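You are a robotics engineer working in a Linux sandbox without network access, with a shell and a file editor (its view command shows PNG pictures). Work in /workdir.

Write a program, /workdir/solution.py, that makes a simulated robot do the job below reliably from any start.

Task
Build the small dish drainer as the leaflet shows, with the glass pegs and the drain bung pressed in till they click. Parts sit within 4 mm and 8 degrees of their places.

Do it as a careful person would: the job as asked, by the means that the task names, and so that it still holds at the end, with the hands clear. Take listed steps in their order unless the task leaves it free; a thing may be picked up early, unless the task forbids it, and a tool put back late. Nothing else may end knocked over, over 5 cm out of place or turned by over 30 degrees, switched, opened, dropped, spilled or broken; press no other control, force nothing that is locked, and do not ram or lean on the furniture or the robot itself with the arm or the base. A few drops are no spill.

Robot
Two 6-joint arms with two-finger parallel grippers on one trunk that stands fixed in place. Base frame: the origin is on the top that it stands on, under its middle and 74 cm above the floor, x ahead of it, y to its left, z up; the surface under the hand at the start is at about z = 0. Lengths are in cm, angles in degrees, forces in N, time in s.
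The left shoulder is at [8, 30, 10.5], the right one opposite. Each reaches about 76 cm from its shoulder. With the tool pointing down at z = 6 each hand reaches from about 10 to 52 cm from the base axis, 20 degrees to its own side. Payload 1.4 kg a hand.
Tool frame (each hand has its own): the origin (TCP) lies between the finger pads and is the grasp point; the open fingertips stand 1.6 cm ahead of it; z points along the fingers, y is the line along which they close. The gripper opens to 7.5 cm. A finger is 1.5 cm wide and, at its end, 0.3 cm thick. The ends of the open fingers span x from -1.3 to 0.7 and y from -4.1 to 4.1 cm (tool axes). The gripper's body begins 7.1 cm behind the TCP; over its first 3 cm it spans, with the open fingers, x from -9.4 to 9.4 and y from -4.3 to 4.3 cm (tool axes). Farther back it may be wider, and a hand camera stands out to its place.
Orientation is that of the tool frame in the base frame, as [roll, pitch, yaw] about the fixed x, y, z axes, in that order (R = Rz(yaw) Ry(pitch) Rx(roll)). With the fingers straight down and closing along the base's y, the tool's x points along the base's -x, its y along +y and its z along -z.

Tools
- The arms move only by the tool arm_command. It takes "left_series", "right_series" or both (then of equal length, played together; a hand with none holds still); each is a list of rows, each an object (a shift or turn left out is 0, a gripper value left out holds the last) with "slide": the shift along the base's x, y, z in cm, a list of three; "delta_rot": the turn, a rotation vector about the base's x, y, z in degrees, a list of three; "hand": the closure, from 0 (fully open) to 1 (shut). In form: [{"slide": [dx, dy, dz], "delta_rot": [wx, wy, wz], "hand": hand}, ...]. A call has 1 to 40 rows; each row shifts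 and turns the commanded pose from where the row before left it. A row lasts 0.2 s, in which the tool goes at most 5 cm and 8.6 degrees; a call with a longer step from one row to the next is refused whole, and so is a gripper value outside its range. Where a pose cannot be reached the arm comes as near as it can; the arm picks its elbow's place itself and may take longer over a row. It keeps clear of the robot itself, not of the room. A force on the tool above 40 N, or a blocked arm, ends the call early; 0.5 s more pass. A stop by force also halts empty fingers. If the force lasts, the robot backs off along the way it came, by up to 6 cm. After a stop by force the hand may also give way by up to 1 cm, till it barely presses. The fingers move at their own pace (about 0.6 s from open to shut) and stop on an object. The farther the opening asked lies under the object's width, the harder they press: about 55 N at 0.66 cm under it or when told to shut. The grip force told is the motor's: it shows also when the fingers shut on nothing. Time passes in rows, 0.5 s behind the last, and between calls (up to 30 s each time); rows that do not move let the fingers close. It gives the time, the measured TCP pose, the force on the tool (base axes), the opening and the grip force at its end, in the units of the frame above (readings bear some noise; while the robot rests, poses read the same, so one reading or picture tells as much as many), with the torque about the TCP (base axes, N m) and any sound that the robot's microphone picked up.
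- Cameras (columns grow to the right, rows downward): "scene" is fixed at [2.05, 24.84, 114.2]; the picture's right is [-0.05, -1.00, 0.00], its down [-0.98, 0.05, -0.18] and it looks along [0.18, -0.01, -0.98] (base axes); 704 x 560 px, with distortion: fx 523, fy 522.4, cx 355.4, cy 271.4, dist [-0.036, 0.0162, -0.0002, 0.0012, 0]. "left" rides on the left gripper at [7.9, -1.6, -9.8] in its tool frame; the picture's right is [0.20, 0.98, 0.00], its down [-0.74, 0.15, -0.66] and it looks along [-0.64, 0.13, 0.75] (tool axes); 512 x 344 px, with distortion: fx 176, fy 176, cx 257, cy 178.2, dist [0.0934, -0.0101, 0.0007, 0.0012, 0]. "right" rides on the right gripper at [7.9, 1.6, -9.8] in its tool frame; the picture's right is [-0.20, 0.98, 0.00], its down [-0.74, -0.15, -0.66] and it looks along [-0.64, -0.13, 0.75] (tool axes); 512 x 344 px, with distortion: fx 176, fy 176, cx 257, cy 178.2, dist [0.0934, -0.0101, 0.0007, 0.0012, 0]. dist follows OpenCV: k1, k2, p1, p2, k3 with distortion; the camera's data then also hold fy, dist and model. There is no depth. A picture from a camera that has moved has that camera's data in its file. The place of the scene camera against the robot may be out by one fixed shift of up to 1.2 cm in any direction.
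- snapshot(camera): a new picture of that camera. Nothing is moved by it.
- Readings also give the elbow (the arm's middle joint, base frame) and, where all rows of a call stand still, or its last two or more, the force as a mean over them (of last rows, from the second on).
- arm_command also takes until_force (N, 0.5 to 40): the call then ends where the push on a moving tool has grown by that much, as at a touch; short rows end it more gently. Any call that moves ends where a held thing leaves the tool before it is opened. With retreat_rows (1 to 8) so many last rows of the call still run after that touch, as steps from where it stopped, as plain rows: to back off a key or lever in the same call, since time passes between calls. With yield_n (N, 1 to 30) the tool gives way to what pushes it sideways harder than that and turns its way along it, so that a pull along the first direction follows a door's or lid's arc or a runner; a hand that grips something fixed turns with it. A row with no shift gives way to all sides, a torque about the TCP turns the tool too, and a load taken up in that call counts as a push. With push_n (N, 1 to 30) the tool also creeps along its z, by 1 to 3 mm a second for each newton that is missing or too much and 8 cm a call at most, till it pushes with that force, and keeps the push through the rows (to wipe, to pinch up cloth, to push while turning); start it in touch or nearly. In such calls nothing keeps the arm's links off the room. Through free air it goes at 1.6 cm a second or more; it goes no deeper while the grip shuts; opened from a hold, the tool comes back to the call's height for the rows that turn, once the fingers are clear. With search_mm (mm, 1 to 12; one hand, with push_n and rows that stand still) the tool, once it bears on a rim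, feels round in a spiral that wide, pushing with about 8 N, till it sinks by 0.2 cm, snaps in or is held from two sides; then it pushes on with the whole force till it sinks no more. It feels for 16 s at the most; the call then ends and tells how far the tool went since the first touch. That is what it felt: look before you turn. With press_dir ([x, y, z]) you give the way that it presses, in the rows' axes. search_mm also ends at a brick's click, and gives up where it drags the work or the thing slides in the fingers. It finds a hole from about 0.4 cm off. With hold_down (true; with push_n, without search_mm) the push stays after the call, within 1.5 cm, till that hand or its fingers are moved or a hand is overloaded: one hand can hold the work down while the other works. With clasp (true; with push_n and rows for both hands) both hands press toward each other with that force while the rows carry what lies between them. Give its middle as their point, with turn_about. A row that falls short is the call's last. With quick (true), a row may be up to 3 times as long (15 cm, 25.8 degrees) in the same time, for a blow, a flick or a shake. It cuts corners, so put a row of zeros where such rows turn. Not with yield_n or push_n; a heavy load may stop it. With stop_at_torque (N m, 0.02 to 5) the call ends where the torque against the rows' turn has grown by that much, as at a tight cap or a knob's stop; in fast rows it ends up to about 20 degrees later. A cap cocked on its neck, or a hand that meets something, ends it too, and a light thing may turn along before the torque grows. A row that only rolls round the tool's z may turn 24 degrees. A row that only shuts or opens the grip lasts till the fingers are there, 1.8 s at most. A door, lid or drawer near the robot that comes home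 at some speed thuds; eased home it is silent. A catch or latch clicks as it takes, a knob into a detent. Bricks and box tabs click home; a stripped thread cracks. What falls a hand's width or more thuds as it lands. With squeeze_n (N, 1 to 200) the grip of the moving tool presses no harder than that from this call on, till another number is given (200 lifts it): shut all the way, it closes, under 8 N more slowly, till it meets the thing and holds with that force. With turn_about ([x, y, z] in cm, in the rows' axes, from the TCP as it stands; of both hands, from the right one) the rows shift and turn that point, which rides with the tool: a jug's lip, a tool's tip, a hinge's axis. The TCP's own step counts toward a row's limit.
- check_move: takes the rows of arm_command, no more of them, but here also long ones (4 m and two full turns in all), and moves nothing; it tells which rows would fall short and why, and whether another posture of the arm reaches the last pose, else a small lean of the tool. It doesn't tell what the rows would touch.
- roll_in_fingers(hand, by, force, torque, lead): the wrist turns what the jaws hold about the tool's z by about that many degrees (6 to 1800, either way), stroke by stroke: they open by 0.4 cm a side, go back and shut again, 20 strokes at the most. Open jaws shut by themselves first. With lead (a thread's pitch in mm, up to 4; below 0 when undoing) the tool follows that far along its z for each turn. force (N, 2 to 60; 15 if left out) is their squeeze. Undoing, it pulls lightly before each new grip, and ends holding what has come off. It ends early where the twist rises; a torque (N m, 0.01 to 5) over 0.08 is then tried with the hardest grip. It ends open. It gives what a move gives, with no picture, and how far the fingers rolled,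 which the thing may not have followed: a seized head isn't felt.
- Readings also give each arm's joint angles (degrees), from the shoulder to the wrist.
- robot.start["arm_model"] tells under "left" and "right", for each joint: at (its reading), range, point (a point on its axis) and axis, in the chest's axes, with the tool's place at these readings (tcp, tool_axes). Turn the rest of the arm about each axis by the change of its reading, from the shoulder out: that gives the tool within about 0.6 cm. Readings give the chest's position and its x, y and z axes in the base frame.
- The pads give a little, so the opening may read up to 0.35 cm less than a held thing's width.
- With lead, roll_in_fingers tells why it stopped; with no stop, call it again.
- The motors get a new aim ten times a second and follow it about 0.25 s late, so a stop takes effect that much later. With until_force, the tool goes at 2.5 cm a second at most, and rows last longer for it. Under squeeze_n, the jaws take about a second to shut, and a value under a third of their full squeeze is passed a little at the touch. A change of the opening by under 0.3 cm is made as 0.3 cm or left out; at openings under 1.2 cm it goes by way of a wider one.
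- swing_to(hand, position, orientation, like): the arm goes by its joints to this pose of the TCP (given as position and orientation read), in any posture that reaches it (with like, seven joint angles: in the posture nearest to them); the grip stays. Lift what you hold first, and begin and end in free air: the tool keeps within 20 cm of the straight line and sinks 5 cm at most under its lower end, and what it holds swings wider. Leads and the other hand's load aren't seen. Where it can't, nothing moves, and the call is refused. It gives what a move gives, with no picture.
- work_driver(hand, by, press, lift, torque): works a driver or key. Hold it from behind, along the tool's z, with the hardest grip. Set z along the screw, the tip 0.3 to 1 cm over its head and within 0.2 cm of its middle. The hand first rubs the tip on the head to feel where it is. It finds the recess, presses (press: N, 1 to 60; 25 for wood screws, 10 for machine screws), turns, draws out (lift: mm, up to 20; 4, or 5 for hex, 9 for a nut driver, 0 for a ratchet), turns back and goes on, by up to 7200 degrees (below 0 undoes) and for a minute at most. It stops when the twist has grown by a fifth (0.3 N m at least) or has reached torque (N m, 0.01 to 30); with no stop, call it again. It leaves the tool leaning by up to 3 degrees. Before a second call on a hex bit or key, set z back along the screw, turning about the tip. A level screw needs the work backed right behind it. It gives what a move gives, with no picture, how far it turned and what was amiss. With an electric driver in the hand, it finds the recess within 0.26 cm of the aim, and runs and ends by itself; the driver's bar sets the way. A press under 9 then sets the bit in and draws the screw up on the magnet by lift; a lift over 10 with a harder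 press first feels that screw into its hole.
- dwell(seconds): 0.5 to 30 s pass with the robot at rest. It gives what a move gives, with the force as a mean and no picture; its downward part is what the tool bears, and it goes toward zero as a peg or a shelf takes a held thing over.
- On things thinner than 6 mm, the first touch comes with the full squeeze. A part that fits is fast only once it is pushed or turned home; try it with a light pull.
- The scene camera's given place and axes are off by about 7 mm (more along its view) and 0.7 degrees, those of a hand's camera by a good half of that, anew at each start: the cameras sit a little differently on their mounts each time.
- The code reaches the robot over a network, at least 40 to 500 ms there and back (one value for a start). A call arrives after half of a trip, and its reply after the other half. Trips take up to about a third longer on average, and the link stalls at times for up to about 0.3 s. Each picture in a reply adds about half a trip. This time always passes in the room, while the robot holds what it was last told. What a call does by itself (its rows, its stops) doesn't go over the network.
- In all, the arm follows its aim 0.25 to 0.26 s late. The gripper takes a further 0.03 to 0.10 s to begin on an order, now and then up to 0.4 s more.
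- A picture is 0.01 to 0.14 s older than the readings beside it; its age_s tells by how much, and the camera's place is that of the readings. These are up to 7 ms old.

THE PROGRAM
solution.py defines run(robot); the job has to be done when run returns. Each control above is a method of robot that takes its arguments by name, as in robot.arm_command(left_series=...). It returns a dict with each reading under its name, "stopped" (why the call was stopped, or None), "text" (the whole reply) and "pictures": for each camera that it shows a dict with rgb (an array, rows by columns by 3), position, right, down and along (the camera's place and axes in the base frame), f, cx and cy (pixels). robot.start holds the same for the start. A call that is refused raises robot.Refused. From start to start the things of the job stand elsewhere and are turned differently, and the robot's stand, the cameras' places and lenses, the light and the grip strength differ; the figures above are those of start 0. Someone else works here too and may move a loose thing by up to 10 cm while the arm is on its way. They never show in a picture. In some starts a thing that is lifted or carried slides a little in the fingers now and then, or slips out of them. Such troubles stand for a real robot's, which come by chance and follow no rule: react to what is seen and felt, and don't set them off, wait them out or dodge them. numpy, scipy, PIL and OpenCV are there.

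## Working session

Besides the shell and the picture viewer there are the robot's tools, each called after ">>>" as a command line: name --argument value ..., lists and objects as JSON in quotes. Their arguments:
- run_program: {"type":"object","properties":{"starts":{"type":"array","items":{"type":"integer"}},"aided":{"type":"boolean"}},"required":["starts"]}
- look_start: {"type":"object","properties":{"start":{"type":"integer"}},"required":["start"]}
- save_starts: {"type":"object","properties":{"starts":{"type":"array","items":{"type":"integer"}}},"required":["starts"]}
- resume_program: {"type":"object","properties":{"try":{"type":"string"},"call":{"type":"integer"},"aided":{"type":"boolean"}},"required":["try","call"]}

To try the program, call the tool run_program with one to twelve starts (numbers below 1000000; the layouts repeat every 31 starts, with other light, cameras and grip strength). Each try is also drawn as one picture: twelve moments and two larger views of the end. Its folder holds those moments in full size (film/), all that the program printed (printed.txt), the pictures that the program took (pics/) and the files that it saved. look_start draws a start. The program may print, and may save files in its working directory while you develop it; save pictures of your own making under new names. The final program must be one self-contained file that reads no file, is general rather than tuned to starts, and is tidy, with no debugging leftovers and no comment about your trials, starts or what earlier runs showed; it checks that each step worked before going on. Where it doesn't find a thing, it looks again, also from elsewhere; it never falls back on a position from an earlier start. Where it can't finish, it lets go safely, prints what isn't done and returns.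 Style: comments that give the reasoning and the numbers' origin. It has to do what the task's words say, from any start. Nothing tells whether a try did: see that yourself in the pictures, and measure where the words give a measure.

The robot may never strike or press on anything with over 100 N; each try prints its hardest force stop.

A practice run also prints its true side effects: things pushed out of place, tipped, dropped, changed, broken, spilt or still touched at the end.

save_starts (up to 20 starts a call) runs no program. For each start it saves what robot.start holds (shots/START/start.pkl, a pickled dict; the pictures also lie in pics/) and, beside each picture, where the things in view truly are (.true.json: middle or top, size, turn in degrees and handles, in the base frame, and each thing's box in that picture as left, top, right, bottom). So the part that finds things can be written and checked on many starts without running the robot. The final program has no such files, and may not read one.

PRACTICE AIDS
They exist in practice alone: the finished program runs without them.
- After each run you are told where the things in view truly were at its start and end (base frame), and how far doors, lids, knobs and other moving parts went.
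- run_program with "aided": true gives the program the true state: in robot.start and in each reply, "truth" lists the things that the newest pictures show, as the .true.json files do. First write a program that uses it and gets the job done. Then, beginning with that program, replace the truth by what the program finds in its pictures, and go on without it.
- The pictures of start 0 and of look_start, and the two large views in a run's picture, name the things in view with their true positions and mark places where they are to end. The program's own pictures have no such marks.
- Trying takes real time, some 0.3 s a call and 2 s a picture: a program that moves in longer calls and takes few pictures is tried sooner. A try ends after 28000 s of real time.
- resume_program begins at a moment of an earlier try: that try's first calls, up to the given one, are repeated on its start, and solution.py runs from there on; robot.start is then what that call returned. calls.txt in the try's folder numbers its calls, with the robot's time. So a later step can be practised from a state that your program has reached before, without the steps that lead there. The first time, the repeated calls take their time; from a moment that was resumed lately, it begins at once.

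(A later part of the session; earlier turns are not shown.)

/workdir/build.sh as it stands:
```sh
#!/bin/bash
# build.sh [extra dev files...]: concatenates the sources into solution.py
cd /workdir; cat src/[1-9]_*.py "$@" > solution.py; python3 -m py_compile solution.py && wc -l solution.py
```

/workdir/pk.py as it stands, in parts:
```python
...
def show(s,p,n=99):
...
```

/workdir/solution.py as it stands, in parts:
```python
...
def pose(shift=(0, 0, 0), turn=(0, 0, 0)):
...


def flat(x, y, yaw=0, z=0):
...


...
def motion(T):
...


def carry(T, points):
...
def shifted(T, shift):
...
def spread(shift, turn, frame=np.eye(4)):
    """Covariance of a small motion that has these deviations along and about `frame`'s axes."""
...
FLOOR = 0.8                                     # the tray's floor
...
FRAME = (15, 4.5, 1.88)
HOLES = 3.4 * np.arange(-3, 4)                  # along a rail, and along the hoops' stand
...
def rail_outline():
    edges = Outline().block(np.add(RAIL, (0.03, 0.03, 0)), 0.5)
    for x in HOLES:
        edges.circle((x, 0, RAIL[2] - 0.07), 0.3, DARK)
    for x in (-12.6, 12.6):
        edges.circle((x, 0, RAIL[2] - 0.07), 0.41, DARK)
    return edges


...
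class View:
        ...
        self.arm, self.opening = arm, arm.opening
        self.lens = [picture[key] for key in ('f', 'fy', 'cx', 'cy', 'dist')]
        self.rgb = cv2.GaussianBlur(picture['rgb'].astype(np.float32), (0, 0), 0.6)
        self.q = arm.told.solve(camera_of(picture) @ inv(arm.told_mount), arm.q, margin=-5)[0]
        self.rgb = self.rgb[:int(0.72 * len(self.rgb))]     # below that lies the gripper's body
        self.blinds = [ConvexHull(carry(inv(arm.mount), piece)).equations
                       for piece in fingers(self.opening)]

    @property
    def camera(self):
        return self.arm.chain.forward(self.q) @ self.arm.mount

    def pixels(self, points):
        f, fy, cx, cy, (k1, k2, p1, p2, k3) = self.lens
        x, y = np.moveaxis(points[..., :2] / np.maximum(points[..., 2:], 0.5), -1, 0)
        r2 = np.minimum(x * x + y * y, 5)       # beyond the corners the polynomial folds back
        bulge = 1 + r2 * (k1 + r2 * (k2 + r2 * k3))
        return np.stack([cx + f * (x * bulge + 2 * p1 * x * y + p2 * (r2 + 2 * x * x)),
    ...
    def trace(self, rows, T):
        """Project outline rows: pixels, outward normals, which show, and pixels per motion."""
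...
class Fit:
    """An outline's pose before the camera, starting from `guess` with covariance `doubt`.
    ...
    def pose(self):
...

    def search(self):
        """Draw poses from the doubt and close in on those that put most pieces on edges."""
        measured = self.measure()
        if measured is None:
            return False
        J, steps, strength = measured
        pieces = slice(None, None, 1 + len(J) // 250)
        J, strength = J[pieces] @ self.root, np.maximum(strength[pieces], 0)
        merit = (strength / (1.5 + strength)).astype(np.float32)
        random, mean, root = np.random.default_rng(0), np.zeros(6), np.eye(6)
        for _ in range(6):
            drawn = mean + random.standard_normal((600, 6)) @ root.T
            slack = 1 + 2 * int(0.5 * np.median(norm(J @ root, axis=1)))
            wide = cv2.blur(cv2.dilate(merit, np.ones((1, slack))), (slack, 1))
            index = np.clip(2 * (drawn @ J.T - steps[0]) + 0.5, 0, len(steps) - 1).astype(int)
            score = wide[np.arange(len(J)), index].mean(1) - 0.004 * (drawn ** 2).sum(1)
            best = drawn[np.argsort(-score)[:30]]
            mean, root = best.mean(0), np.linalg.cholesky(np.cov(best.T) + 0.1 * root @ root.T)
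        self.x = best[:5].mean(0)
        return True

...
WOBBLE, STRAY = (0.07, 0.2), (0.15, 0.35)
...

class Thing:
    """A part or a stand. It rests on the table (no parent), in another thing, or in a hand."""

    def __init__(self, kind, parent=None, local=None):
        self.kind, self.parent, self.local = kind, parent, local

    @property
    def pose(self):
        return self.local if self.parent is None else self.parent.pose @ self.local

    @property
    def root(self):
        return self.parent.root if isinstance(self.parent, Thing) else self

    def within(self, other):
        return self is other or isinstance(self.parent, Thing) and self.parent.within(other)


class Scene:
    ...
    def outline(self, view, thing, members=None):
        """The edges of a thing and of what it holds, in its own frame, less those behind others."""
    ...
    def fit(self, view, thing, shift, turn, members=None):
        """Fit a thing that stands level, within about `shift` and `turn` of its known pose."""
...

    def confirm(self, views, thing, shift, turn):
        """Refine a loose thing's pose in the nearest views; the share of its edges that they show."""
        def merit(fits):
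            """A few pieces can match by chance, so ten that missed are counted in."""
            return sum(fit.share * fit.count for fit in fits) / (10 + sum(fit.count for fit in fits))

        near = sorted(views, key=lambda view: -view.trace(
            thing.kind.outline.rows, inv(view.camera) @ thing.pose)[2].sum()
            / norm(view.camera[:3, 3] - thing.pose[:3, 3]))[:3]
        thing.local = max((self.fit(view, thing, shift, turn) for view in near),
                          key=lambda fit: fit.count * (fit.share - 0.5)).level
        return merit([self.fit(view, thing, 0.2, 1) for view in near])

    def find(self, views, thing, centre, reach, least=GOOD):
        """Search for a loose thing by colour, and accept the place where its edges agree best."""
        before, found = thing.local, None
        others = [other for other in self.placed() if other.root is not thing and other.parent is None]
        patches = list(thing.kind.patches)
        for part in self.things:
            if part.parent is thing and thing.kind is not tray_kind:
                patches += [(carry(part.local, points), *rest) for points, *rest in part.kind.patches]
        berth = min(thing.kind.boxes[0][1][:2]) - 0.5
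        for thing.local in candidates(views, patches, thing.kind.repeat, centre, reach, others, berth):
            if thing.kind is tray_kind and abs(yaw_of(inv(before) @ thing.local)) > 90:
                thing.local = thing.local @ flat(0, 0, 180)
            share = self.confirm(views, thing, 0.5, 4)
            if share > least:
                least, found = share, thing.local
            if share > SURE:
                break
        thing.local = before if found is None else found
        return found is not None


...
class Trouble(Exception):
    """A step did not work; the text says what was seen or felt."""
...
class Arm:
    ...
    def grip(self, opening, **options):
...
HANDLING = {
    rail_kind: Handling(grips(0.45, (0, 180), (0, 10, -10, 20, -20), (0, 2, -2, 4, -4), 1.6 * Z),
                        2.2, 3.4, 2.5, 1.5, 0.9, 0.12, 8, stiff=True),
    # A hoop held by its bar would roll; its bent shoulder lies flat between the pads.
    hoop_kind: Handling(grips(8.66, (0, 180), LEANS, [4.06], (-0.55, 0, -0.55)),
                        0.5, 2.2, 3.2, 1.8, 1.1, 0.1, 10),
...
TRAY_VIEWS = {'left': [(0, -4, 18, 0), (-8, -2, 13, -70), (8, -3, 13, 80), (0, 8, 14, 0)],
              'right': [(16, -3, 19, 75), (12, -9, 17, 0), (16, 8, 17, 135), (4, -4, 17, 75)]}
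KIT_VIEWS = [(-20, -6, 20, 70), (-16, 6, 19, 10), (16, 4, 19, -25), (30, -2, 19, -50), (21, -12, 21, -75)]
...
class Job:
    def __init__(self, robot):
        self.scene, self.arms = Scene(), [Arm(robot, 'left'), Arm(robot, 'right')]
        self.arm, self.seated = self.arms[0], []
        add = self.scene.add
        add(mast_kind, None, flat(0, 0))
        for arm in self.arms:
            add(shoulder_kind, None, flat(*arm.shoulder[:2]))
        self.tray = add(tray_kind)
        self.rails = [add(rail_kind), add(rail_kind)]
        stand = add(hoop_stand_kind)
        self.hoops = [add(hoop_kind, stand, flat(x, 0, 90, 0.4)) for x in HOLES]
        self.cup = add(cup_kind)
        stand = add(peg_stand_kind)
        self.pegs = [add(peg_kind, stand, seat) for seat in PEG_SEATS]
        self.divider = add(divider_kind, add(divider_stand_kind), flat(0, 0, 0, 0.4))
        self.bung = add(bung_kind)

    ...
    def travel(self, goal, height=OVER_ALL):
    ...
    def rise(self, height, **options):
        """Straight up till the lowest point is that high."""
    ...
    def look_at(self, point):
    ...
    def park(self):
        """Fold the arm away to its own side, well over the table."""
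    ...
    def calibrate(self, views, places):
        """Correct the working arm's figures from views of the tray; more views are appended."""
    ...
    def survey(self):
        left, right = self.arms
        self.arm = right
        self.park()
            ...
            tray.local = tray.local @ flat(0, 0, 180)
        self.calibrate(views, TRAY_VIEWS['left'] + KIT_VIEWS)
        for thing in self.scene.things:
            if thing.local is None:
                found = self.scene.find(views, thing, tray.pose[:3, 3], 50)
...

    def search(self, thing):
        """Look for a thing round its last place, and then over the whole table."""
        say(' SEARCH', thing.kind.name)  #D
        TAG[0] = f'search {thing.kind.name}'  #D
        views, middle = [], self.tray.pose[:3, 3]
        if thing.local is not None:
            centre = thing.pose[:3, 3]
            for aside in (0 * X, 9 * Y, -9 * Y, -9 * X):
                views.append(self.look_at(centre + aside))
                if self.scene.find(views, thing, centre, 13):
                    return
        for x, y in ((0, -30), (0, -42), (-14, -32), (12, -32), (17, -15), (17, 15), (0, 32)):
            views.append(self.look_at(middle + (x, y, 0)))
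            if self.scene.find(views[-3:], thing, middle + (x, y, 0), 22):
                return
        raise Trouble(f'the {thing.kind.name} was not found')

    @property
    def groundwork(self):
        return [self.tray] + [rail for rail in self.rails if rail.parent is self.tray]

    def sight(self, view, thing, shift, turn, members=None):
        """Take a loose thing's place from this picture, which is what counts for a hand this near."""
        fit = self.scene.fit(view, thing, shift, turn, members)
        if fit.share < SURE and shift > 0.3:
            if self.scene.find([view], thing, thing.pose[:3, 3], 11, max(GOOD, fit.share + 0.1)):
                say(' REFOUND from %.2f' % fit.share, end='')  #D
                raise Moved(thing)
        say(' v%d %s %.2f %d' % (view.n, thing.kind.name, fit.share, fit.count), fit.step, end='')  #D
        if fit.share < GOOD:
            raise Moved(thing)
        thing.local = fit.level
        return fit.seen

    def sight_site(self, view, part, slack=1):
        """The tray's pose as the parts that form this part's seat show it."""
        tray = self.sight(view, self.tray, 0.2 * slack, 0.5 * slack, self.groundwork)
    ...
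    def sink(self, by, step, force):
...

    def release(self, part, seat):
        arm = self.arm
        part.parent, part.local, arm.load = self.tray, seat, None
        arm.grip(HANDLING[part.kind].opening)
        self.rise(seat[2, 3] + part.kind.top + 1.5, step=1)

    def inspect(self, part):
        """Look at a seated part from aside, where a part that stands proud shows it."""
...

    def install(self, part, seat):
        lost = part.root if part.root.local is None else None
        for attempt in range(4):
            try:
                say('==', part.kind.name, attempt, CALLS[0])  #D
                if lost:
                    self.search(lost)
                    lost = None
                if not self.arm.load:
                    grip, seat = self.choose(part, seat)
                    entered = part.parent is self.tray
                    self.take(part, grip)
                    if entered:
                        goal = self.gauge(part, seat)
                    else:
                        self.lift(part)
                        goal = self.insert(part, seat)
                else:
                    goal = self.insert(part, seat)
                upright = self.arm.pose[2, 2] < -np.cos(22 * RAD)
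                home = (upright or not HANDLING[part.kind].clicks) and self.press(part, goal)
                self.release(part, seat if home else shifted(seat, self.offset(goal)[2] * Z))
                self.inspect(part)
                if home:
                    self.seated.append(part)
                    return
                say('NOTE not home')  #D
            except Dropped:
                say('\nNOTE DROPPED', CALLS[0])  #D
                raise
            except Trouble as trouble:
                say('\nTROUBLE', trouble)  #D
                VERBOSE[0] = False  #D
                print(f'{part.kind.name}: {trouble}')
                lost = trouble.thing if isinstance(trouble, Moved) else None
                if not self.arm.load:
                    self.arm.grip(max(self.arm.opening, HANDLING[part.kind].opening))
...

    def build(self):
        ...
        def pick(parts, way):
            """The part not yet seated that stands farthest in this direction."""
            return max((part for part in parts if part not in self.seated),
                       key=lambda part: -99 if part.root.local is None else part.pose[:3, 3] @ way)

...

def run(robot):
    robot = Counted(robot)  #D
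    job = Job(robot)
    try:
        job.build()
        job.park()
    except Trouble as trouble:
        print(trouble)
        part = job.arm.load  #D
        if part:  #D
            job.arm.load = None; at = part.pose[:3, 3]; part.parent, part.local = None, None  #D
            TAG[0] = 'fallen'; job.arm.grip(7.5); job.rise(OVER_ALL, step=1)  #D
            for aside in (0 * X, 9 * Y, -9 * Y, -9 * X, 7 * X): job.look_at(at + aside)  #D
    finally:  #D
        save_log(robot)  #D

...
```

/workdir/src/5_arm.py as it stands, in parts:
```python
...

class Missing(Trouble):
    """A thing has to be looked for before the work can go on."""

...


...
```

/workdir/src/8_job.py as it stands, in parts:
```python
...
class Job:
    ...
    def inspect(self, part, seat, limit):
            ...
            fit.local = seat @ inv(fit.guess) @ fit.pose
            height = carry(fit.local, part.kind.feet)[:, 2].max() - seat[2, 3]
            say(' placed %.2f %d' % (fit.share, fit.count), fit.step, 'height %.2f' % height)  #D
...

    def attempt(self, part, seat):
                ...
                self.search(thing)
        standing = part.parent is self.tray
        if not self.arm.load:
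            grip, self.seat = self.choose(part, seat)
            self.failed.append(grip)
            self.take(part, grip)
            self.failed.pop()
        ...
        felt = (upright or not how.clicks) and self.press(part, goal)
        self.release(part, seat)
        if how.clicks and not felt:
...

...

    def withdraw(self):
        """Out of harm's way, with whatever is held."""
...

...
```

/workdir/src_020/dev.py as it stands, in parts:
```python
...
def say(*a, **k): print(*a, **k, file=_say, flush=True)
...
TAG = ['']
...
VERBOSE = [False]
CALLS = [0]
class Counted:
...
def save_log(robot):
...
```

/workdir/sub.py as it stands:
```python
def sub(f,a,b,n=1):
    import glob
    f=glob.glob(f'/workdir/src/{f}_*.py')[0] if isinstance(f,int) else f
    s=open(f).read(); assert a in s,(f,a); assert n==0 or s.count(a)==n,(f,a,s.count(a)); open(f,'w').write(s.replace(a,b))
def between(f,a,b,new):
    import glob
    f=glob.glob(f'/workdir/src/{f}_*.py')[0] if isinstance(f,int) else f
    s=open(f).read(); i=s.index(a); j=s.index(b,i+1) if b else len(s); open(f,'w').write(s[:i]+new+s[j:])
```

```bash
cd /workdir && python3 - <<'E'
from sub import *
between(4,"    def confirm(self","    def find(self",'''    def confirm(self, views, thing, shift, turn):
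        """Refine a loose thing's pose in the nearest views; the share of its edges that they show."""
        near = sorted(views, key=lambda view: -view.trace(
            thing.kind.outline.rows, inv(view.camera) @ thing.pose)[2].sum()
            / norm(view.camera[:3, 3] - thing.pose[:3, 3]))[:3]
        thing.local = max((self.fit(view, thing, shift, turn) for view in near),
                          key=lambda fit: fit.count * (fit.share - 0.5)).level
        return agreement([self.fit(view, thing, 0.2, 1) for view in near])

    def pin(self, views, thing, own):
        """The same for a thing that may lie any way up. Its covariance `own` shrinks view by view,
        as in a Kalman filter."""
        for _ in range(2):
            fits = []
            for view in views:
                guess = inv(view.camera) @ thing.pose
                doubt = own + spread(*STRAY, inv(guess))
                fits.append(Fit(view, self.outline(view, thing), guess, doubt))
                if fits[-1].share > 0.4:
                    gain = own @ inv(doubt)
                    thing.local = thing.local @ pose(*(gain @ fits[-1].step).reshape(2, 3))
                    own = own - gain @ (doubt - inv(inv(doubt) + fits[-1].weight)) @ gain.T
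        return agreement(fits)

''')
sub(4,"class Thing:",'''def agreement(fits):
    """The share of edges met over several views. A few can match by chance, so ten that missed
    are counted in."""
    return sum(fit.share * fit.count for fit in fits) / (10 + sum(fit.count for fit in fits))


class Thing:''')
sub(8,"""        self.calibrate(views, TRAY_VIEWS['left'] + KIT_VIEWS)
""","""        self.calibrate(views, TRAY_VIEWS['left'] + KIT_VIEWS)
        tray.missing = False
""")
between(8,"    def search(self","    @property\n    def groundwork",'''    def search(self, thing):
        """Look for a thing round its last place, and then over the whole table."""
        say(' SEARCH', thing.kind.name)  #D
        TAG[0] = f'search {thing.kind.name}'  #D
        views, middle = [], self.tray.pose[:3, 3]
        stands = thing.kind not in (hoop_kind, divider_kind, peg_kind)
        if thing.local is not None:
            centre = thing.pose[:3, 3]
            for aside in (0 * X, 9 * Y, -9 * Y, -9 * X, 7 * X):
                views.append(self.look_at(centre + aside))
                if stands and self.scene.find(views, thing, centre, 13):
                    return
            if thing.kind in HANDLING and self.find_fallen(views, thing):
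                return
        for x, y in ((0, -30), (0, -42), (-14, -32), (12, -32), (17, -15), (17, 15), (0, 32)) * stands:
            views.append(self.look_at(middle + (x, y, 0)))
            if self.scene.find(views[-3:], thing, middle + (x, y, 0), 22):
                return
        raise Trouble(f'the {thing.kind.name} was not found')

    def find_fallen(self, views, part):
        """A part that fell may be back in its stand, in its seat, or anywhere near."""
        last, found = part.local, []
        for parent, local in (self.origin, (self.tray, self.seat)):
            if parent:
                part.parent, part.local = parent, local
                share = self.scene.pin(views, part, spread((0.3, 0.3, 0.5), (3, 3, 3 * (part.kind.repeat > 1))))
                say(' pin', parent.kind.name, '%.2f' % share, motion(inv(local) @ part.local))  #D
                found.append((share, parent, part.local))
        share, part.parent, part.local = max(found, key=lambda entry: entry[0])
        part.missing = share < 0.5
        if part.missing:
            part.parent, part.local = None, last
        return not part.missing

''')
sub(8,'''        standing = part.parent is self.tray
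        if not self.arm.load:''','''        standing = part.parent is self.tray
        if standing and not how.clicks and self.proudness(part, part.local) < how.proud:
            return True
        if not self.arm.load:''')
sub(8,"height = carry(fit.local, part.kind.feet)[:, 2].max() - seat[2, 3]","height = self.proudness(part, fit.local)")
sub(8,"    def inspect(self",'''    def proudness(self, part, local):
        return carry(local, part.kind.feet)[:, 2].max() - self.seat[2, 3]

    def inspect(self''')
between(8,"    def install(self","    def withdraw",'''    def install(self, part, seat):
        """Bring a part home, starting over from whatever state a trouble leaves."""
        self.origin, self.seat, self.failed = (part.parent, part.local), seat, []
        for arm in self.arms:
            arm.clicked = False
        for attempt in range(7):
            try:
                say('==', part.kind.name, attempt, CALLS[0])  #D
                if self.attempt(part, seat):
                    self.seated.append(part)
                    return
                say('NOTE not home')  #D
            except Lost as trouble:
                say('\\nTROUBLE', trouble)  #D
                print(f'Giving up: {trouble}.')
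                break
            except Trouble as trouble:
                say('\\nTROUBLE', trouble)  #D
                VERBOSE[0] = False  #D
                print(f'Starting over: {trouble}.')
                self.withdraw()
        self.abandoned.append(part)
        self.set_down()

    def set_down(self):
        """Take a part that will not go in back to where it came from."""
        part, (parent, local) = self.arm.load, self.origin
        if part:
            place = local if parent is None else parent.pose @ local
            self.travel(shifted(place, 4 * Z) @ inv(part.local))
            self.sink(4.3)
            self.release(part, parent, local)

''')
sub(8,'''    def release(self, part, seat):
        arm = self.arm
        part.parent, part.local, arm.load = self.tray, seat, None
        arm.grip(HANDLING[part.kind].opening)
        self.rise(seat[2, 3] + part.kind.top + 1.5, step=1)''','''    def release(self, part, parent, local):
        part.parent, part.local, self.arm.load = parent, local, None
        self.arm.grip(HANDLING[part.kind].opening)
        self.rise(part.pose[2, 3] + part.kind.top + 1.5, step=1)''')
sub(8,"self.release(part, seat)","self.release(part, self.tray, seat)")
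sub(8,"raise Trouble(f'the {thing.kind.name} was not found')","raise Lost(f'the {thing.kind.name} was not found')")
sub(5,"class Missing(Trouble):",'''class Lost(Trouble):
    """Trying again would not help."""


class Missing(Trouble):''')
sub(8,"self.arm, self.seated = self.arms[0], []","self.arm, self.seated, self.abandoned = self.arms[0], [], []")
sub(8,"if part not in self.seated),","if part not in self.seated + self.abandoned),")
sub(8,"""        for x in HOLES:
            self.install(pick(self.hoops, X), flat(x - 4.5, 4.5, 90, FLOOR))
        self.install(self.cup, flat(*FRAME[:2], 0, FLOOR))
        self.install(self.divider, flat(*FRAME[:2], 0, FLOOR + 0.4))
""","""        if not self.abandoned:
            for x in HOLES:
                self.install(pick(self.hoops, X), flat(x - 4.5, 4.5, 90, FLOOR))
        self.install(self.cup, flat(*FRAME[:2], 0, FLOOR))
        if self.cup in self.seated:
            self.install(self.divider, flat(*FRAME[:2], 0, FLOOR + 0.4))
""")
between(8,"def run(",None,'''def run(robot):
    robot = Counted(robot)  #D
    job = Job(robot)
    try:
        job.build()
        job.park()
    except Trouble as trouble:
        print(f'Giving up: {trouble}.')
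    finally:  #D
        save_log(robot)  #D
    left = [thing.kind.name for thing in job.scene.things
            if thing.kind in HANDLING and thing not in job.seated]
    print(f"Not done: {', '.join(left)}." if left else 'All parts are in their seats.')
''')
E
./build.sh src/dev.py; python3 -m pyflakes solution.py 2>/dev/null | head; grep -n "how.play\|self.lift(part)" src/*.py
```

```text
1639 solution.py
```

```bash
cd /workdir && python3 - <<'E'
from sub import *
sub(8,"""            self.failed.append(grip)
""","""            if not standing:
                self.origin = part.parent, part.local
            self.failed.append(grip)
""")
E
./build.sh src/dev.py
```

```text
1641 solution.py
```

>>> run_program --starts '[5,16,12,9,8,20,1,11,21,22,14,17]' --aided true

```text
start 5: the program ran to its end; ended at 1763 s after 694 calls; force stops 0; side effects: none; picture: runs/021_start5/film.png
truly, at the start (base frame, cm): drainer base middle [30.5, 38.0, 1.2], turned -101.0 degrees; drainer rail middle [49.0, 53.1, 0.9], turned -90.0 degrees; drainer rail middle [49.0, 22.0, 0.9], turned -90.0 degrees; plate hoop middle [11.1, 67.7, 5.1], turned 3.0 degrees; plate hoop middle [14.5, 67.9, 5.1], turned 3.0 degrees; plate hoop middle [17.9, 68.0, 5.1], turned 3.0 degrees; plate hoop middle [28.1, 68.5, 5.1], turned 3.0 degrees; plate hoop middle [31.5, 68.7, 5.1], turned 3.0 degrees; cutlery cup middle [22.2, 10.6, 4.3], turned -81.0 degrees; cup divider middle [29.0, 0.1, 5.7], turned -100.0 degrees; glass peg middle [36.9, 8.5, 5.6], turned -69.0 degrees; glass peg middle [42.1, 10.5, 5.6], turned -69.0 degrees; glass peg middle [38.9, 3.3, 5.6], turned -69.0 degrees; glass peg middle [44.1, 5.3, 5.6], turned -69.0 degrees; drain bung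 middle [11.3, 13.2, 1.3], turned -58.0 degrees; white filter cartridge middle [38.5, -20.5, 4.0], turned -90.0 degrees
truly, at the end (base frame, cm): drainer base middle [30.6, 37.9, 1.2], turned -101.0 degrees; drainer rail middle [40.2, 40.6, 1.7], turned -101.0 degrees; drainer rail middle [31.4, 42.3, 1.7], turned -101.0 degrees; plate hoop middle [33.8, 31.4, 5.5], turned -101.0 degrees; plate hoop middle [34.5, 34.8, 5.5], turned -101.0 degrees; plate hoop middle [35.1, 38.1, 5.5], turned -101.0 degrees; plate hoop middle [35.7, 41.4, 5.5], turned -101.0 degrees; plate hoop middle [36.5, 45.0, 5.5], turned -101.0 degrees; plate hoop middle [37.0, 48.1, 5.5], turned -101.0 degrees; plate hoop middle [37.7, 51.4, 5.5], turned -101.0 degrees; cutlery cup middle [32.1, 22.2, 5.1], turned -101.0 degrees; cup divider middle [32.2, 22.1, 6.5], turned -101.0 degrees; glass peg middle [26.1, 54.5, 6.1], turned 49.0 degrees; glass peg middle [23.3, 39.8, 6.1], turned -12.0 degrees; glass peg middle [24.7, 47.1, 6.1], turned 9.0 degrees; glass peg middle [21.9, 32.4, 6.1], turned -49.0 degrees
Starting over: the rail is not at its place.
Starting over: the divider did not go into its seat.
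All parts are in their seats.

start 16: the program ran to its end; ended at 904 s after 515 calls; force stops 0; side effects: none; picture: runs/021_start16/film.png
truly, at the start (base frame, cm): drainer base middle [27.4, 7.6, 1.2], turned -91.0 degrees; drainer rail middle [49.0, 23.0, 0.9], turned -90.0 degrees; drainer rail middle [47.3, -6.5, 0.9], turned -88.0 degrees; plate hoop middle [24.0, 37.2, 5.1], turned 8.0 degrees; plate hoop middle [27.3, 37.7, 5.1], turned 8.0 degrees; plate hoop middle [30.7, 38.2, 5.1], turned 8.0 degrees; plate hoop middle [34.1, 38.7, 5.1], turned 8.0 degrees; plate hoop middle [37.4, 39.2, 5.1], turned 8.0 degrees; plate hoop middle [40.8, 39.7, 5.1], turned 8.0 degrees; plate hoop middle [44.2, 40.1, 5.1], turned 8.0 degrees; cutlery cup middle [22.6, -19.8, 4.3], turned -88.0 degrees; cup divider middle [32.8, -32.4, 5.7], turned -90.0 degrees; glass peg middle [36.0, -16.6, 5.6], turned -89.0 degrees; glass peg middle [41.6, -16.5, 5.6], turned -89.0 degrees; glass peg middle [36.1, -22.2, 5.6], turned -89.0 degrees; glass peg middle [41.7, -22.1, 5.6], turned -89.0 degrees
truly, at the end (base frame, cm): drainer base middle [27.4, 7.6, 1.2], turned -91.0 degrees; drainer rail middle [36.4, 12.0, 1.7], turned 89.0 degrees; drainer rail middle [27.4, 12.1, 1.7], turned -91.0 degrees; plate hoop middle [31.8, 12.0, 5.5], turned -90.0 degrees; plate hoop middle [31.9, 15.4, 5.5], turned -91.0 degrees; plate hoop middle [31.9, 18.9, 5.5], turned -90.0 degrees; plate hoop middle [31.9, 22.3, 5.5], turned -90.0 degrees; cutlery cup middle [31.7, -7.5, 5.1], turned -91.0 degrees; cup divider middle [31.7, -7.5, 6.5], turned 89.0 degrees; glass peg middle [20.0, 23.2, 6.2], turned -21.0 degrees; glass peg middle [36.3,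 -22.2, 5.6], turned -90.0 degrees; glass peg middle [41.9, -22.2, 5.6], turned -90.0 degrees; drain bung middle [17.5, -30.2, 1.3], turned -56.0 degrees; hoop block middle [34.2, 38.7, 1.5], turned -82.0 degrees; folded orange t-shirt middle [25.1, 73.6, 3.0], turned -89.0 degrees; folded orange t-shirt middle [25.6, 74.1, 1.0], turned -91.0 degrees
Starting over: the cup is not at its place.
Starting over: the base is not at its place.
Giving up: the base was not found.
Giving up: the base was not found.
Giving up: the base was not found.
Giving up: the base was not found.
Giving up: the base was not found.
Not done: peg, peg, peg, peg, bung.

start 12: the program ran to its end; ended at 998 s after 474 calls; force stops 0; side effects: none; picture: runs/021_start12/film.png
truly, at the start (base frame, cm): drainer base middle [26.8, 27.1, 1.2], turned -95.0 degrees; drainer rail middle [44.8, 45.1, 0.9], turned -90.0 degrees; drainer rail middle [44.0, 12.0, 0.9], turned -90.0 degrees; plate hoop middle [19.3, 60.7, 5.1], turned -3.0 degrees; plate hoop middle [22.7, 60.6, 5.1], turned -3.0 degrees; plate hoop middle [26.0, 60.4, 5.1], turned -3.0 degrees; plate hoop middle [29.4, 60.3, 5.1], turned -3.0 degrees; plate hoop middle [32.8, 60.1, 5.1], turned -3.0 degrees; plate hoop middle [36.2, 59.9, 5.1], turned -3.0 degrees; plate hoop middle [39.6, 59.8, 5.1], turned -3.0 degrees; cutlery cup middle [17.8, 1.2, 4.3], turned -90.0 degrees; cup divider middle [24.8, -6.7, 5.7], turned -86.0 degrees; glass peg middle [31.4, -3.1, 5.6], turned -59.0 degrees; glass peg middle [36.2, -0.2, 5.6], turned -59.0 degrees; glass peg middle [34.3, -7.9, 5.6], turned -59.0 degrees; glass peg middle [39.0, -5.0, 5.6], turned -59.0 degrees
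truly, at the end (base frame, cm): drainer base middle [26.8, 27.1, 1.2], turned -95.0 degrees; drainer rail middle [36.1, 30.7, 1.7], turned -95.0 degrees; drainer rail middle [27.2, 31.5, 1.7], turned 85.0 degrees; plate hoop middle [30.7, 20.9, 5.5], turned -95.0 degrees; plate hoop middle [31.0, 24.3, 5.5], turned -96.0 degrees; plate hoop middle [31.3, 27.7, 5.5], turned -95.0 degrees; plate hoop middle [31.6, 31.1, 5.5], turned -96.0 degrees; plate hoop middle [31.9, 34.5, 5.5], turned -96.0 degrees; plate hoop middle [32.3, 38.1, 5.5], turned -95.0 degrees; plate hoop middle [32.6, 41.3, 5.5], turned -95.0 degrees; cutlery cup middle [29.9, 11.8, 5.1], turned -96.0 degrees; cup divider middle [29.8, 11.8, 6.5], turned -95.0 degrees; glass peg middle [19.4, 28.2, 6.1], turned 34.0 degrees; glass peg middle [20.1, 35.7, 6.1], turned 75.0 degrees; glass peg middle [18.7, 20.8, 6.1], turned -5.0 degrees; drain bung middle [18.0, 12.8, 2.1], turned -118.0 degrees
Starting over: the rail is not at its place.
All parts are in their seats.

start 9: the program ran to its end; ended at 887 s after 439 calls; force stops 1, the hardest at 43 N; side effects: none; picture: runs/021_start9/film.png
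truly, at the start (base frame, cm): drainer base middle [28.2, 31.1, 1.2], turned -89.0 degrees; drainer rail middle [44.2, 48.9, 0.9], turned -91.0 degrees; drainer rail middle [44.1, 17.4, 0.9], turned -89.0 degrees; plate hoop middle [14.3, 60.4, 5.1], turned -1.0 degrees; plate hoop middle [17.7, 60.4, 5.1], turned -1.0 degrees; plate hoop middle [21.1, 60.3, 5.1], turned -1.0 degrees; plate hoop middle [24.5, 60.2, 5.1], turned -1.0 degrees; plate hoop middle [27.9, 60.2, 5.1], turned -1.0 degrees; plate hoop middle [31.3, 60.1, 5.1], turned -1.0 degrees; plate hoop middle [34.7, 60.0, 5.1], turned -1.0 degrees; cutlery cup middle [17.8, 5.3, 4.3], turned -96.0 degrees; cup divider middle [35.6, -6.3, 5.7], turned -63.0 degrees; glass peg middle [32.7, 6.6, 5.6], turned -83.0 degrees; glass peg middle [38.2, 7.3, 5.6], turned -83.0 degrees; glass peg middle [33.4, 1.1, 5.6], turned -83.0 degrees; glass peg middle [38.9, 1.8, 5.6], turned -83.0 degrees
truly, at the end (base frame, cm): drainer base middle [28.2, 31.1, 1.2], turned -89.0 degrees; drainer rail middle [37.0, 35.8, 1.7], turned -89.0 degrees; drainer rail middle [28.0, 35.6, 1.7], turned 91.0 degrees; plate hoop middle [32.7, 25.5, 5.5], turned -89.0 degrees; plate hoop middle [32.6, 28.9, 5.5], turned -88.0 degrees; plate hoop middle [32.5, 32.1, 5.5], turned -89.0 degrees; plate hoop middle [32.5, 35.7, 5.5], turned -88.0 degrees; plate hoop middle [32.4, 39.1, 5.5], turned -88.0 degrees; plate hoop middle [32.3, 42.5, 5.5], turned -89.0 degrees; plate hoop middle [32.2, 46.1, 5.5], turned -89.0 degrees; cutlery cup middle [32.9, 16.2, 5.1], turned -89.0 degrees; glass peg middle [20.3, 46.4, 6.1], turned -19.0 degrees; glass peg middle [20.7, 31.4, 6.1], turned 21.0 degrees; glass peg middle [20.5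, 38.9, 6.1], turned 1.0 degrees; glass peg middle [20.8, 24.0, 6.1], turned -79.0 degrees; drain bung middle [21.0, 16.0, 2.1], turned 153.0 degrees
All parts are in their seats.

start 8: the program ran to its end; ended at 1175 s after 485 calls; force stops 0; side effects: none; picture: runs/021_start8/film.png
truly, at the start (base frame, cm): drainer base middle [25.7, 32.0, 1.2], turned -91.0 degrees; drainer rail middle [43.9, 47.7, 0.9], turned -93.0 degrees; drainer rail middle [43.5, 17.3, 0.9], turned -91.0 degrees; plate hoop middle [8.2, 60.1, 5.1], turned 18.0 degrees; plate hoop middle [11.4, 61.1, 5.1], turned 18.0 degrees; plate hoop middle [14.7, 62.2, 5.1], turned 18.0 degrees; plate hoop middle [17.9, 63.2, 5.1], turned 18.0 degrees; plate hoop middle [21.1, 64.2, 5.1], turned 18.0 degrees; plate hoop middle [24.4, 65.3, 5.1], turned 18.0 degrees; plate hoop middle [27.6, 66.3, 5.1], turned 18.0 degrees; cutlery cup middle [19.8, 6.0, 4.3], turned -81.0 degrees; cup divider middle [28.0, -6.9, 5.7], turned -99.0 degrees; glass peg middle [31.2, 5.9, 5.6], turned -75.0 degrees; glass peg middle [36.6, 7.4, 5.6], turned -75.0 degrees; glass peg middle [32.7, 0.5, 5.6], turned -75.0 degrees; glass peg middle [38.1, 2.0, 5.6], turned -75.0 degrees
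truly, at the end (base frame, cm): drainer base middle [25.8, 31.9, 1.2], turned -91.0 degrees; drainer rail middle [34.9, 36.2, 1.7], turned -91.0 degrees; drainer rail middle [25.9, 36.4, 1.7], turned 89.0 degrees; plate hoop middle [30.2, 26.3, 5.5], turned -91.0 degrees; plate hoop middle [30.2, 29.5, 5.5], turned -91.0 degrees; plate hoop middle [30.3, 33.0, 5.5], turned -91.0 degrees; plate hoop middle [30.3, 36.4, 5.5], turned -91.0 degrees; plate hoop middle [30.4, 39.7, 5.5], turned -91.0 degrees; plate hoop middle [30.4, 43.1, 5.5], turned -91.0 degrees; plate hoop middle [30.5, 46.5, 5.5], turned -91.0 degrees; cutlery cup middle [30.0, 16.8, 5.1], turned -91.0 degrees; cup divider middle [30.1, 16.8, 6.5], turned -91.0 degrees; glass peg middle [18.4, 32.5, 6.1], turned -61.0 degrees; glass peg middle [18.2, 25.1, 6.1], turned 20.0 degrees; drain bung middle [18.1, 17.1, 2.1], turned -91.0 degrees; seal ring middle [18.0, -43.0, 1.0], turned -90.0 degrees
Starting over: the rail slipped out of the fingers.
Starting over: the bung is not at its place.
All parts are in their seats.

start 20: the program ran to its end; ended at 1127 s after 512 calls; force stops 2, the hardest at 42 N; side effects: none; picture: runs/021_start20/film.png
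truly, at the start (base frame, cm): drainer base middle [25.8, 31.7, 1.2], turned -89.0 degrees; drainer rail middle [43.1, 53.8, 0.9], turned -91.0 degrees; drainer rail middle [43.6, 13.3, 0.9], turned -93.0 degrees; plate hoop middle [16.5, 61.0, 5.1], turned 2.0 degrees; plate hoop middle [19.9, 61.2, 5.1], turned 2.0 degrees; plate hoop middle [23.3, 61.3, 5.1], turned 2.0 degrees; plate hoop middle [26.7, 61.4, 5.1], turned 2.0 degrees; plate hoop middle [33.5, 61.7, 5.1], turned 2.0 degrees; plate hoop middle [36.9, 61.9, 5.1], turned 2.0 degrees; cutlery cup middle [16.9, 6.6, 4.3], turned -95.0 degrees; cup divider middle [23.9, -7.1, 5.7], turned -111.0 degrees; glass peg middle [31.0, 3.1, 5.6], turned -81.0 degrees; glass peg middle [36.6, 4.0, 5.6], turned -81.0 degrees; glass peg middle [31.9, -2.4, 5.6], turned -81.0 degrees; glass peg middle [37.4, -1.5, 5.6], turned -81.0 degrees; drain bung middle [10.4, -4.7, 1.3], turned -66.0 degrees
truly, at the end (base frame, cm): drainer base middle [25.8, 31.7, 1.2], turned -89.0 degrees; drainer rail middle [34.7, 36.4, 1.7], turned -89.0 degrees; drainer rail middle [25.7, 36.2, 1.7], turned 91.0 degrees; plate hoop middle [30.3, 26.1, 5.5], turned -89.0 degrees; plate hoop middle [30.3, 29.3, 5.5], turned -89.0 degrees; plate hoop middle [30.2, 32.9, 5.5], turned -89.0 degrees; plate hoop middle [30.1, 36.3, 5.5], turned -89.0 degrees; plate hoop middle [30.0, 39.7, 5.5], turned -89.0 degrees; plate hoop middle [30.0, 43.0, 5.5], turned -88.0 degrees; plate hoop middle [29.9, 46.4, 5.5], turned -89.0 degrees; cutlery cup middle [30.6, 16.8, 5.1], turned -89.0 degrees; cup divider middle [30.5, 16.9, 6.5], turned -89.0 degrees; glass peg middle [18.0, 47.0, 6.1], turned 21.0 degrees; glass peg middle [18.3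, 32.0, 6.1], turned 1.0 degrees; glass peg middle [18.1, 39.5, 6.1], turned 40.0 degrees; glass peg middle [18.5, 24.5, 6.1], turned -161.0 degrees
Starting over: the cup is not at its place.
Starting over: the fingers met something on their way down.
Starting over: the fingers met something on their way down.
Starting over: the fingers met something on their way down.
Starting over: the fingers met something on their way down.
Starting over: the fingers met something on their way down.
Starting over: the fingers met something on their way down.
Not done: bung.

start 1: the program ran to its end; ended at 1054 s after 441 calls; force stops 0; side effects: none; picture: runs/021_start1/film.png
truly, at the start (base frame, cm): drainer base middle [26.7, 31.4, 1.2], turned -91.0 degrees; drainer rail middle [42.9, 47.7, 0.9], turned -88.0 degrees; drainer rail middle [44.8, 12.3, 0.9], turned -92.0 degrees; plate hoop middle [12.7, 63.9, 5.1], turned -5.0 degrees; plate hoop middle [16.1, 63.6, 5.1], turned -5.0 degrees; plate hoop middle [19.5, 63.3, 5.1], turned -5.0 degrees; plate hoop middle [22.8, 63.0, 5.1], turned -5.0 degrees; plate hoop middle [26.2, 62.8, 5.1], turned -5.0 degrees; plate hoop middle [29.6, 62.5, 5.1], turned -5.0 degrees; plate hoop middle [33.0, 62.2, 5.1], turned -5.0 degrees; cutlery cup middle [19.4, 4.5, 4.3], turned -87.0 degrees; cup divider middle [25.8, -5.5, 5.7], turned -83.0 degrees; glass peg middle [32.9, 6.3, 5.6], turned -90.0 degrees; glass peg middle [38.5, 6.3, 5.6], turned -90.0 degrees; glass peg middle [32.9, 0.7, 5.6], turned -90.0 degrees; glass peg middle [38.5, 0.7, 5.6], turned -90.0 degrees
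truly, at the end (base frame, cm): drainer base middle [26.7, 31.5, 1.2], turned -91.0 degrees; drainer rail middle [35.7, 35.9, 1.7], turned -91.0 degrees; drainer rail middle [26.7, 36.0, 1.7], turned 89.0 degrees; plate hoop middle [31.1, 25.5, 5.5], turned -91.0 degrees; plate hoop middle [31.1, 29.1, 5.5], turned -91.0 degrees; plate hoop middle [31.2, 32.5, 5.5], turned -91.0 degrees; plate hoop middle [31.2, 35.9, 5.5], turned -91.0 degrees; plate hoop middle [31.3, 39.3, 5.5], turned -91.0 degrees; plate hoop middle [31.3, 42.7, 5.5], turned -91.0 degrees; plate hoop middle [31.4, 46.1, 5.5], turned -91.0 degrees; cutlery cup middle [30.9, 16.4, 5.1], turned -91.0 degrees; cup divider middle [30.8, 16.5, 6.5], turned -91.0 degrees; glass peg middle [19.1, 24.6, 6.1], turned -19.0 degrees; glass peg middle [19.4, 39.6, 6.1], turned -21.0 degrees; glass peg middle [19.2, 32.1, 6.1], turned -61.0 degrees; drain bung middle [19.0, 16.6, 2.1], turned 103.0 degrees
All parts are in their seats.

start 11: the program ran to its end; ended at 1243 s after 565 calls; force stops 0; side effects: none; picture: runs/021_start11/film.png
truly, at the start (base frame, cm): drainer base middle [25.6, 36.1, 1.2], turned -89.0 degrees; drainer rail middle [41.4, 53.0, 0.9], turned -92.0 degrees; drainer rail middle [41.2, 16.1, 0.9], turned -91.0 degrees; plate hoop middle [15.5, 65.5, 5.1], turned -3.0 degrees; plate hoop middle [18.9, 65.3, 5.1], turned -3.0 degrees; plate hoop middle [22.3, 65.1, 5.1], turned -3.0 degrees; plate hoop middle [25.6, 64.9, 5.1], turned -3.0 degrees; plate hoop middle [29.0, 64.7, 5.1], turned -3.0 degrees; plate hoop middle [32.4, 64.5, 5.1], turned -3.0 degrees; plate hoop middle [35.8, 64.3, 5.1], turned -3.0 degrees; cutlery cup middle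 [21.4, 5.3, 4.3], turned -92.0 degrees; cup divider middle [29.5, -3.2, 5.7], turned -92.0 degrees; glass peg middle [30.7, 11.2, 5.6], turned -90.0 degrees; glass peg middle [36.3, 11.2, 5.6], turned -90.0 degrees; glass peg middle [30.6, 5.6, 5.6], turned -90.0 degrees; glass peg middle [36.2, 5.6, 5.6], turned -90.0 degrees
truly, at the end (base frame, cm): drainer base middle [25.7, 36.0, 1.2], turned -89.0 degrees; drainer rail middle [34.6, 40.7, 1.7], turned -89.0 degrees; drainer rail middle [25.6, 40.5, 1.7], turned 91.0 degrees; plate hoop middle [30.2, 30.6, 5.5], turned -89.0 degrees; plate hoop middle [30.2, 33.8, 5.5], turned -89.0 degrees; plate hoop middle [30.1, 37.2, 5.5], turned -89.0 degrees; plate hoop middle [30.0, 40.8, 5.5], turned -89.0 degrees; plate hoop middle [30.0, 44.0, 5.5], turned -89.0 degrees; plate hoop middle [30.0, 47.4, 5.5], turned -89.0 degrees; plate hoop middle [29.9, 50.8, 5.5], turned -89.0 degrees; cutlery cup middle [30.4, 21.2, 5.1], turned 91.0 degrees; cup divider middle [30.4, 21.2, 6.5], turned -89.0 degrees; glass peg middle [17.9, 51.4, 6.1], turned -19.0 degrees; glass peg middle [18.3, 28.9, 6.1], turned 1.0 degrees; glass peg middle [18.1, 43.9, 6.1], turned 21.0 degrees; glass peg middle [18.2, 36.4, 6.1], turned 62.0 degrees
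Starting over: the cup is not at its place.
All parts are in their seats.

start 21: the program ran to its end; ended at 1827 s after 919 calls; force stops 0; side effects: none; picture: runs/021_start21/film.png
truly, at the start (base frame, cm): drainer base middle [30.0, 37.1, 1.2], turned -86.0 degrees; drainer rail middle [46.4, 54.5, 0.9], turned -88.0 degrees; drainer rail middle [49.0, 22.0, 0.9], turned -90.0 degrees; plate hoop middle [12.1, 67.9, 5.1], turned -5.0 degrees; plate hoop middle [15.5, 67.6, 5.1], turned -5.0 degrees; plate hoop middle [18.9, 67.3, 5.1], turned -5.0 degrees; plate hoop middle [22.2, 67.0, 5.1], turned -5.0 degrees; plate hoop middle [25.6, 66.6, 5.1], turned -5.0 degrees; plate hoop middle [29.0, 66.3, 5.1], turned -5.0 degrees; plate hoop middle [32.4, 66.0, 5.1], turned -5.0 degrees; cutlery cup middle [22.6, 10.3, 4.3], turned -100.0 degrees; glass peg middle [37.4, 10.4, 5.6], turned -87.0 degrees; glass peg middle [42.9, 10.7, 5.6], turned -87.0 degrees; glass peg middle [37.6, 4.8, 5.6], turned -87.0 degrees; glass peg middle [43.2, 5.1, 5.6], turned -87.0 degrees; drain bung middle [12.4, 3.4, 1.3], turned -119.0 degrees
truly, at the end (base frame, cm): drainer base middle [29.8, 36.8, 1.2], turned -86.0 degrees; drainer rail middle [38.5, 42.0, 1.7], turned -86.0 degrees; drainer rail middle [29.5, 41.3, 1.7], turned 94.0 degrees; plate hoop middle [34.7, 31.5, 5.5], turned -86.0 degrees; plate hoop middle [34.5, 34.9, 5.5], turned -86.0 degrees; plate hoop middle [34.2, 38.3, 5.5], turned -86.0 degrees; plate hoop middle [34.0, 41.9, 5.5], turned -86.0 degrees; plate hoop middle [33.7, 45.0, 5.5], turned -86.0 degrees; plate hoop middle [33.5, 48.4, 5.5], turned -86.0 degrees; plate hoop middle [33.3, 51.6, 5.5],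 turned -86.0 degrees; cutlery cup middle [35.4, 22.2, 5.1], turned -86.0 degrees; cup divider middle [35.5, 22.3, 6.5], turned -86.0 degrees; glass peg middle [21.2, 51.7, 6.1], turned -16.0 degrees; glass peg middle [22.3, 36.7, 6.1], turned -76.0 degrees; glass peg middle [21.7, 44.2, 6.1], turned -16.0 degrees; glass peg middle [22.8, 29.2, 6.1], turned -96.0 degrees
Starting over: the bung did not go into its seat.
Starting over: the bung did not go into its seat.
Starting over: the bung did not go into its seat.
Starting over: the fingers shut to 0.0 cm on the bung.
Starting over: the fingers shut to 0.0 cm on the bung.
Not done: bung.

start 22: the program ran to its end; ended at 1039 s after 488 calls; force stops 0; side effects: none; picture: runs/021_start22/film.png
truly, at the start (base frame, cm): drainer base middle [26.6, 32.6, 1.2], turned -98.0 degrees; drainer rail middle [44.0, 48.0, 0.9], turned -90.0 degrees; drainer rail middle [44.0, 17.0, 0.9], turned -90.0 degrees; plate hoop middle [10.5, 66.4, 5.1], turned -11.0 degrees; plate hoop middle [13.8, 65.7, 5.1], turned -11.0 degrees; plate hoop middle [17.2, 65.1, 5.1], turned -11.0 degrees; plate hoop middle [20.5, 64.4, 5.1], turned -11.0 degrees; plate hoop middle [23.9, 63.8, 5.1], turned -11.0 degrees; plate hoop middle [27.2, 63.2, 5.1], turned -11.0 degrees; plate hoop middle [30.5, 62.5, 5.1], turned -11.0 degrees; cutlery cup middle [20.0, 5.5, 4.3], turned -96.0 degrees; cup divider middle [23.9, -3.6, 5.7], turned -107.0 degrees; glass peg middle [33.7, 2.9, 5.6], turned -113.0 degrees; glass peg middle [38.8, 0.7, 5.6], turned -113.0 degrees; glass peg middle [31.5, -2.3, 5.6], turned -113.0 degrees; glass peg middle [36.6, -4.5, 5.6], turned -113.0 degrees
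truly, at the end (base frame, cm): drainer base middle [26.6, 32.6, 1.2], turned -98.0 degrees; drainer rail middle [36.1, 35.9, 1.7], turned -98.0 degrees; drainer rail middle [27.1, 37.1, 1.7], turned 82.0 degrees; plate hoop middle [30.1, 26.3, 5.5], turned -98.0 degrees; plate hoop middle [30.6, 30.0, 5.5], turned -98.0 degrees; plate hoop middle [31.1, 32.9, 5.5], turned -98.0 degrees; plate hoop middle [31.6, 36.5, 5.5], turned -98.0 degrees; plate hoop middle [32.1, 39.8, 5.5], turned -98.0 degrees; plate hoop middle [32.5, 43.4, 5.5], turned -98.0 degrees; plate hoop middle [33.0, 46.6, 5.5], turned -98.0 degrees; cutlery cup middle [28.9, 17.2, 5.1], turned -98.0 degrees; cup divider middle [28.9, 17.2, 6.5], turned -98.0 degrees; glass peg middle [20.3, 41.6, 6.1], turned -17.0 degrees; glass peg middle [18.2, 26.7, 6.1], turned -18.0 degrees; glass peg middle [21.3, 49.0, 6.1], turned -18.0 degrees; glass peg middle [19.2, 34.1, 6.1], turned -98.0 degrees
Starting over: the cup slipped out of the fingers.
Starting over: no grip on the bung can be reached.
Starting over: no grip on the bung can be reached.
Starting over: no grip on the bung can be reached.
Starting over: no grip on the bung can be reached.
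Starting over: no grip on the bung can be reached.
Starting over: no grip on the bung can be reached.
Starting over: no grip on the bung can be reached.
Not done: bung.

start 14: the program ran to its end; ended at 945 s after 466 calls; force stops 0; side effects: none; picture: runs/021_start14/film.png
truly, at the start (base frame, cm): drainer base middle [27.3, 31.4, 1.2], turned -87.0 degrees; drainer rail middle [44.1, 50.3, 0.9], turned -90.0 degrees; drainer rail middle [44.0, 13.0, 0.9], turned -92.0 degrees; plate hoop middle [16.8, 65.8, 5.1], turned -8.0 degrees; plate hoop middle [20.2, 65.3, 5.1], turned -8.0 degrees; plate hoop middle [23.6, 64.8, 5.1], turned -8.0 degrees; plate hoop middle [26.9, 64.3, 5.1], turned -8.0 degrees; plate hoop middle [30.3, 63.8, 5.1], turned -8.0 degrees; plate hoop middle [33.7, 63.4, 5.1], turned -8.0 degrees; plate hoop middle [37.0, 62.9, 5.1], turned -8.0 degrees; cutlery cup middle [23.7, 4.4, 4.3], turned -95.0 degrees; cup divider middle [23.9, -4.3, 5.7], turned -103.0 degrees; glass peg middle [32.9, 2.8, 5.6], turned -87.0 degrees; glass peg middle [38.5, 3.1, 5.6], turned -87.0 degrees; glass peg middle [38.8, -2.5, 5.6], turned -87.0 degrees; drain bung middle [14.0, 0.9, 1.3], turned -109.0 degrees
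truly, at the end (base frame, cm): drainer base middle [27.3, 31.4, 1.2], turned -87.0 degrees; drainer rail middle [36.0, 36.4, 1.7], turned -87.0 degrees; drainer rail middle [27.0, 35.9, 1.7], turned 93.0 degrees; plate hoop middle [32.0, 25.7, 5.5], turned -87.0 degrees; plate hoop middle [31.8, 29.4, 5.5], turned -87.0 degrees; plate hoop middle [31.6, 32.7, 5.5], turned -87.0 degrees; plate hoop middle [31.5, 36.2, 5.5], turned -87.0 degrees; plate hoop middle [31.3, 39.5, 5.5], turned -88.0 degrees; plate hoop middle [31.2, 42.9, 5.5], turned -88.0 degrees; plate hoop middle [31.0, 46.3, 5.5], turned -88.0 degrees; cutlery cup middle [32.6, 16.7, 5.1], turned -87.0 degrees; cup divider middle [32.5, 16.7, 6.5], turned -87.0 degrees; glass peg middle [19.1, 46.5, 6.1], turned 3.0 degrees; glass peg middle [19.8, 31.5, 6.1], turned -37.0 degrees; glass peg middle [19.4, 39.0, 6.1], turned -36.0 degrees; glass peg middle [20.2, 24.0, 6.1], turned -97.0 degrees
All parts are in their seats.

start 17: the program ran to its end; ended at 1079 s after 522 calls; force stops 0; side effects: none; picture: runs/021_start17/film.png
truly, at the start (base frame, cm): drainer base middle [27.1, 32.7, 1.2], turned -94.0 degrees; drainer rail middle [43.2, 47.3, 0.9], turned -89.0 degrees; drainer rail middle [45.9, 17.3, 0.9], turned -91.0 degrees; plate hoop middle [6.2, 61.5, 5.1], turned 12.0 degrees; plate hoop middle [9.5, 62.2, 5.1], turned 12.0 degrees; plate hoop middle [12.9, 62.9, 5.1], turned 12.0 degrees; plate hoop middle [16.2, 63.6, 5.1], turned 12.0 degrees; plate hoop middle [19.5, 64.2, 5.1], turned 12.0 degrees; plate hoop middle [22.9, 64.9, 5.1], turned 12.0 degrees; plate hoop middle [26.2, 65.6, 5.1], turned 12.0 degrees; cutlery cup middle [19.6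, 5.1, 4.3], turned -81.0 degrees; cup divider middle [24.1, -5.9, 5.7], turned -105.0 degrees; glass peg middle [32.9, 5.7, 5.6], turned -106.0 degrees; glass peg middle [38.3, 4.2, 5.6], turned -106.0 degrees; glass peg middle [31.4, 0.4, 5.6], turned -106.0 degrees; glass peg middle [36.8, -1.2, 5.6], turned -106.0 degrees
truly, at the end (base frame, cm): drainer base middle [27.1, 32.7, 1.2], turned -94.0 degrees; drainer rail middle [36.3, 36.5, 1.7], turned -94.0 degrees; drainer rail middle [27.3, 37.1, 1.7], turned 86.0 degrees; plate hoop middle [31.1, 26.6, 5.5], turned -94.0 degrees; plate hoop middle [31.3, 30.2, 5.5], turned -94.0 degrees; plate hoop middle [31.5, 33.4, 5.5], turned -94.0 degrees; plate hoop middle [31.8, 37.0, 5.5], turned -94.0 degrees; plate hoop middle [32.0, 40.2, 5.5], turned -94.0 degrees; plate hoop middle [32.2, 43.6, 5.5], turned -94.0 degrees; plate hoop middle [32.5, 47.2, 5.5], turned -94.0 degrees; cutlery cup middle [30.5, 17.4, 5.1], turned -94.0 degrees; cup divider middle [30.4, 17.3, 6.5], turned -94.0 degrees; glass peg middle [20.1, 41.1, 6.1], turned -33.0 degrees; glass peg middle [19.1, 26.2, 6.1], turned -133.0 degrees; glass peg middle [20.6, 48.6, 6.1], turned -15.0 degrees; glass peg middle [19.6, 33.6, 6.1], turned -94.0 degrees
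All parts are in their seats.
```

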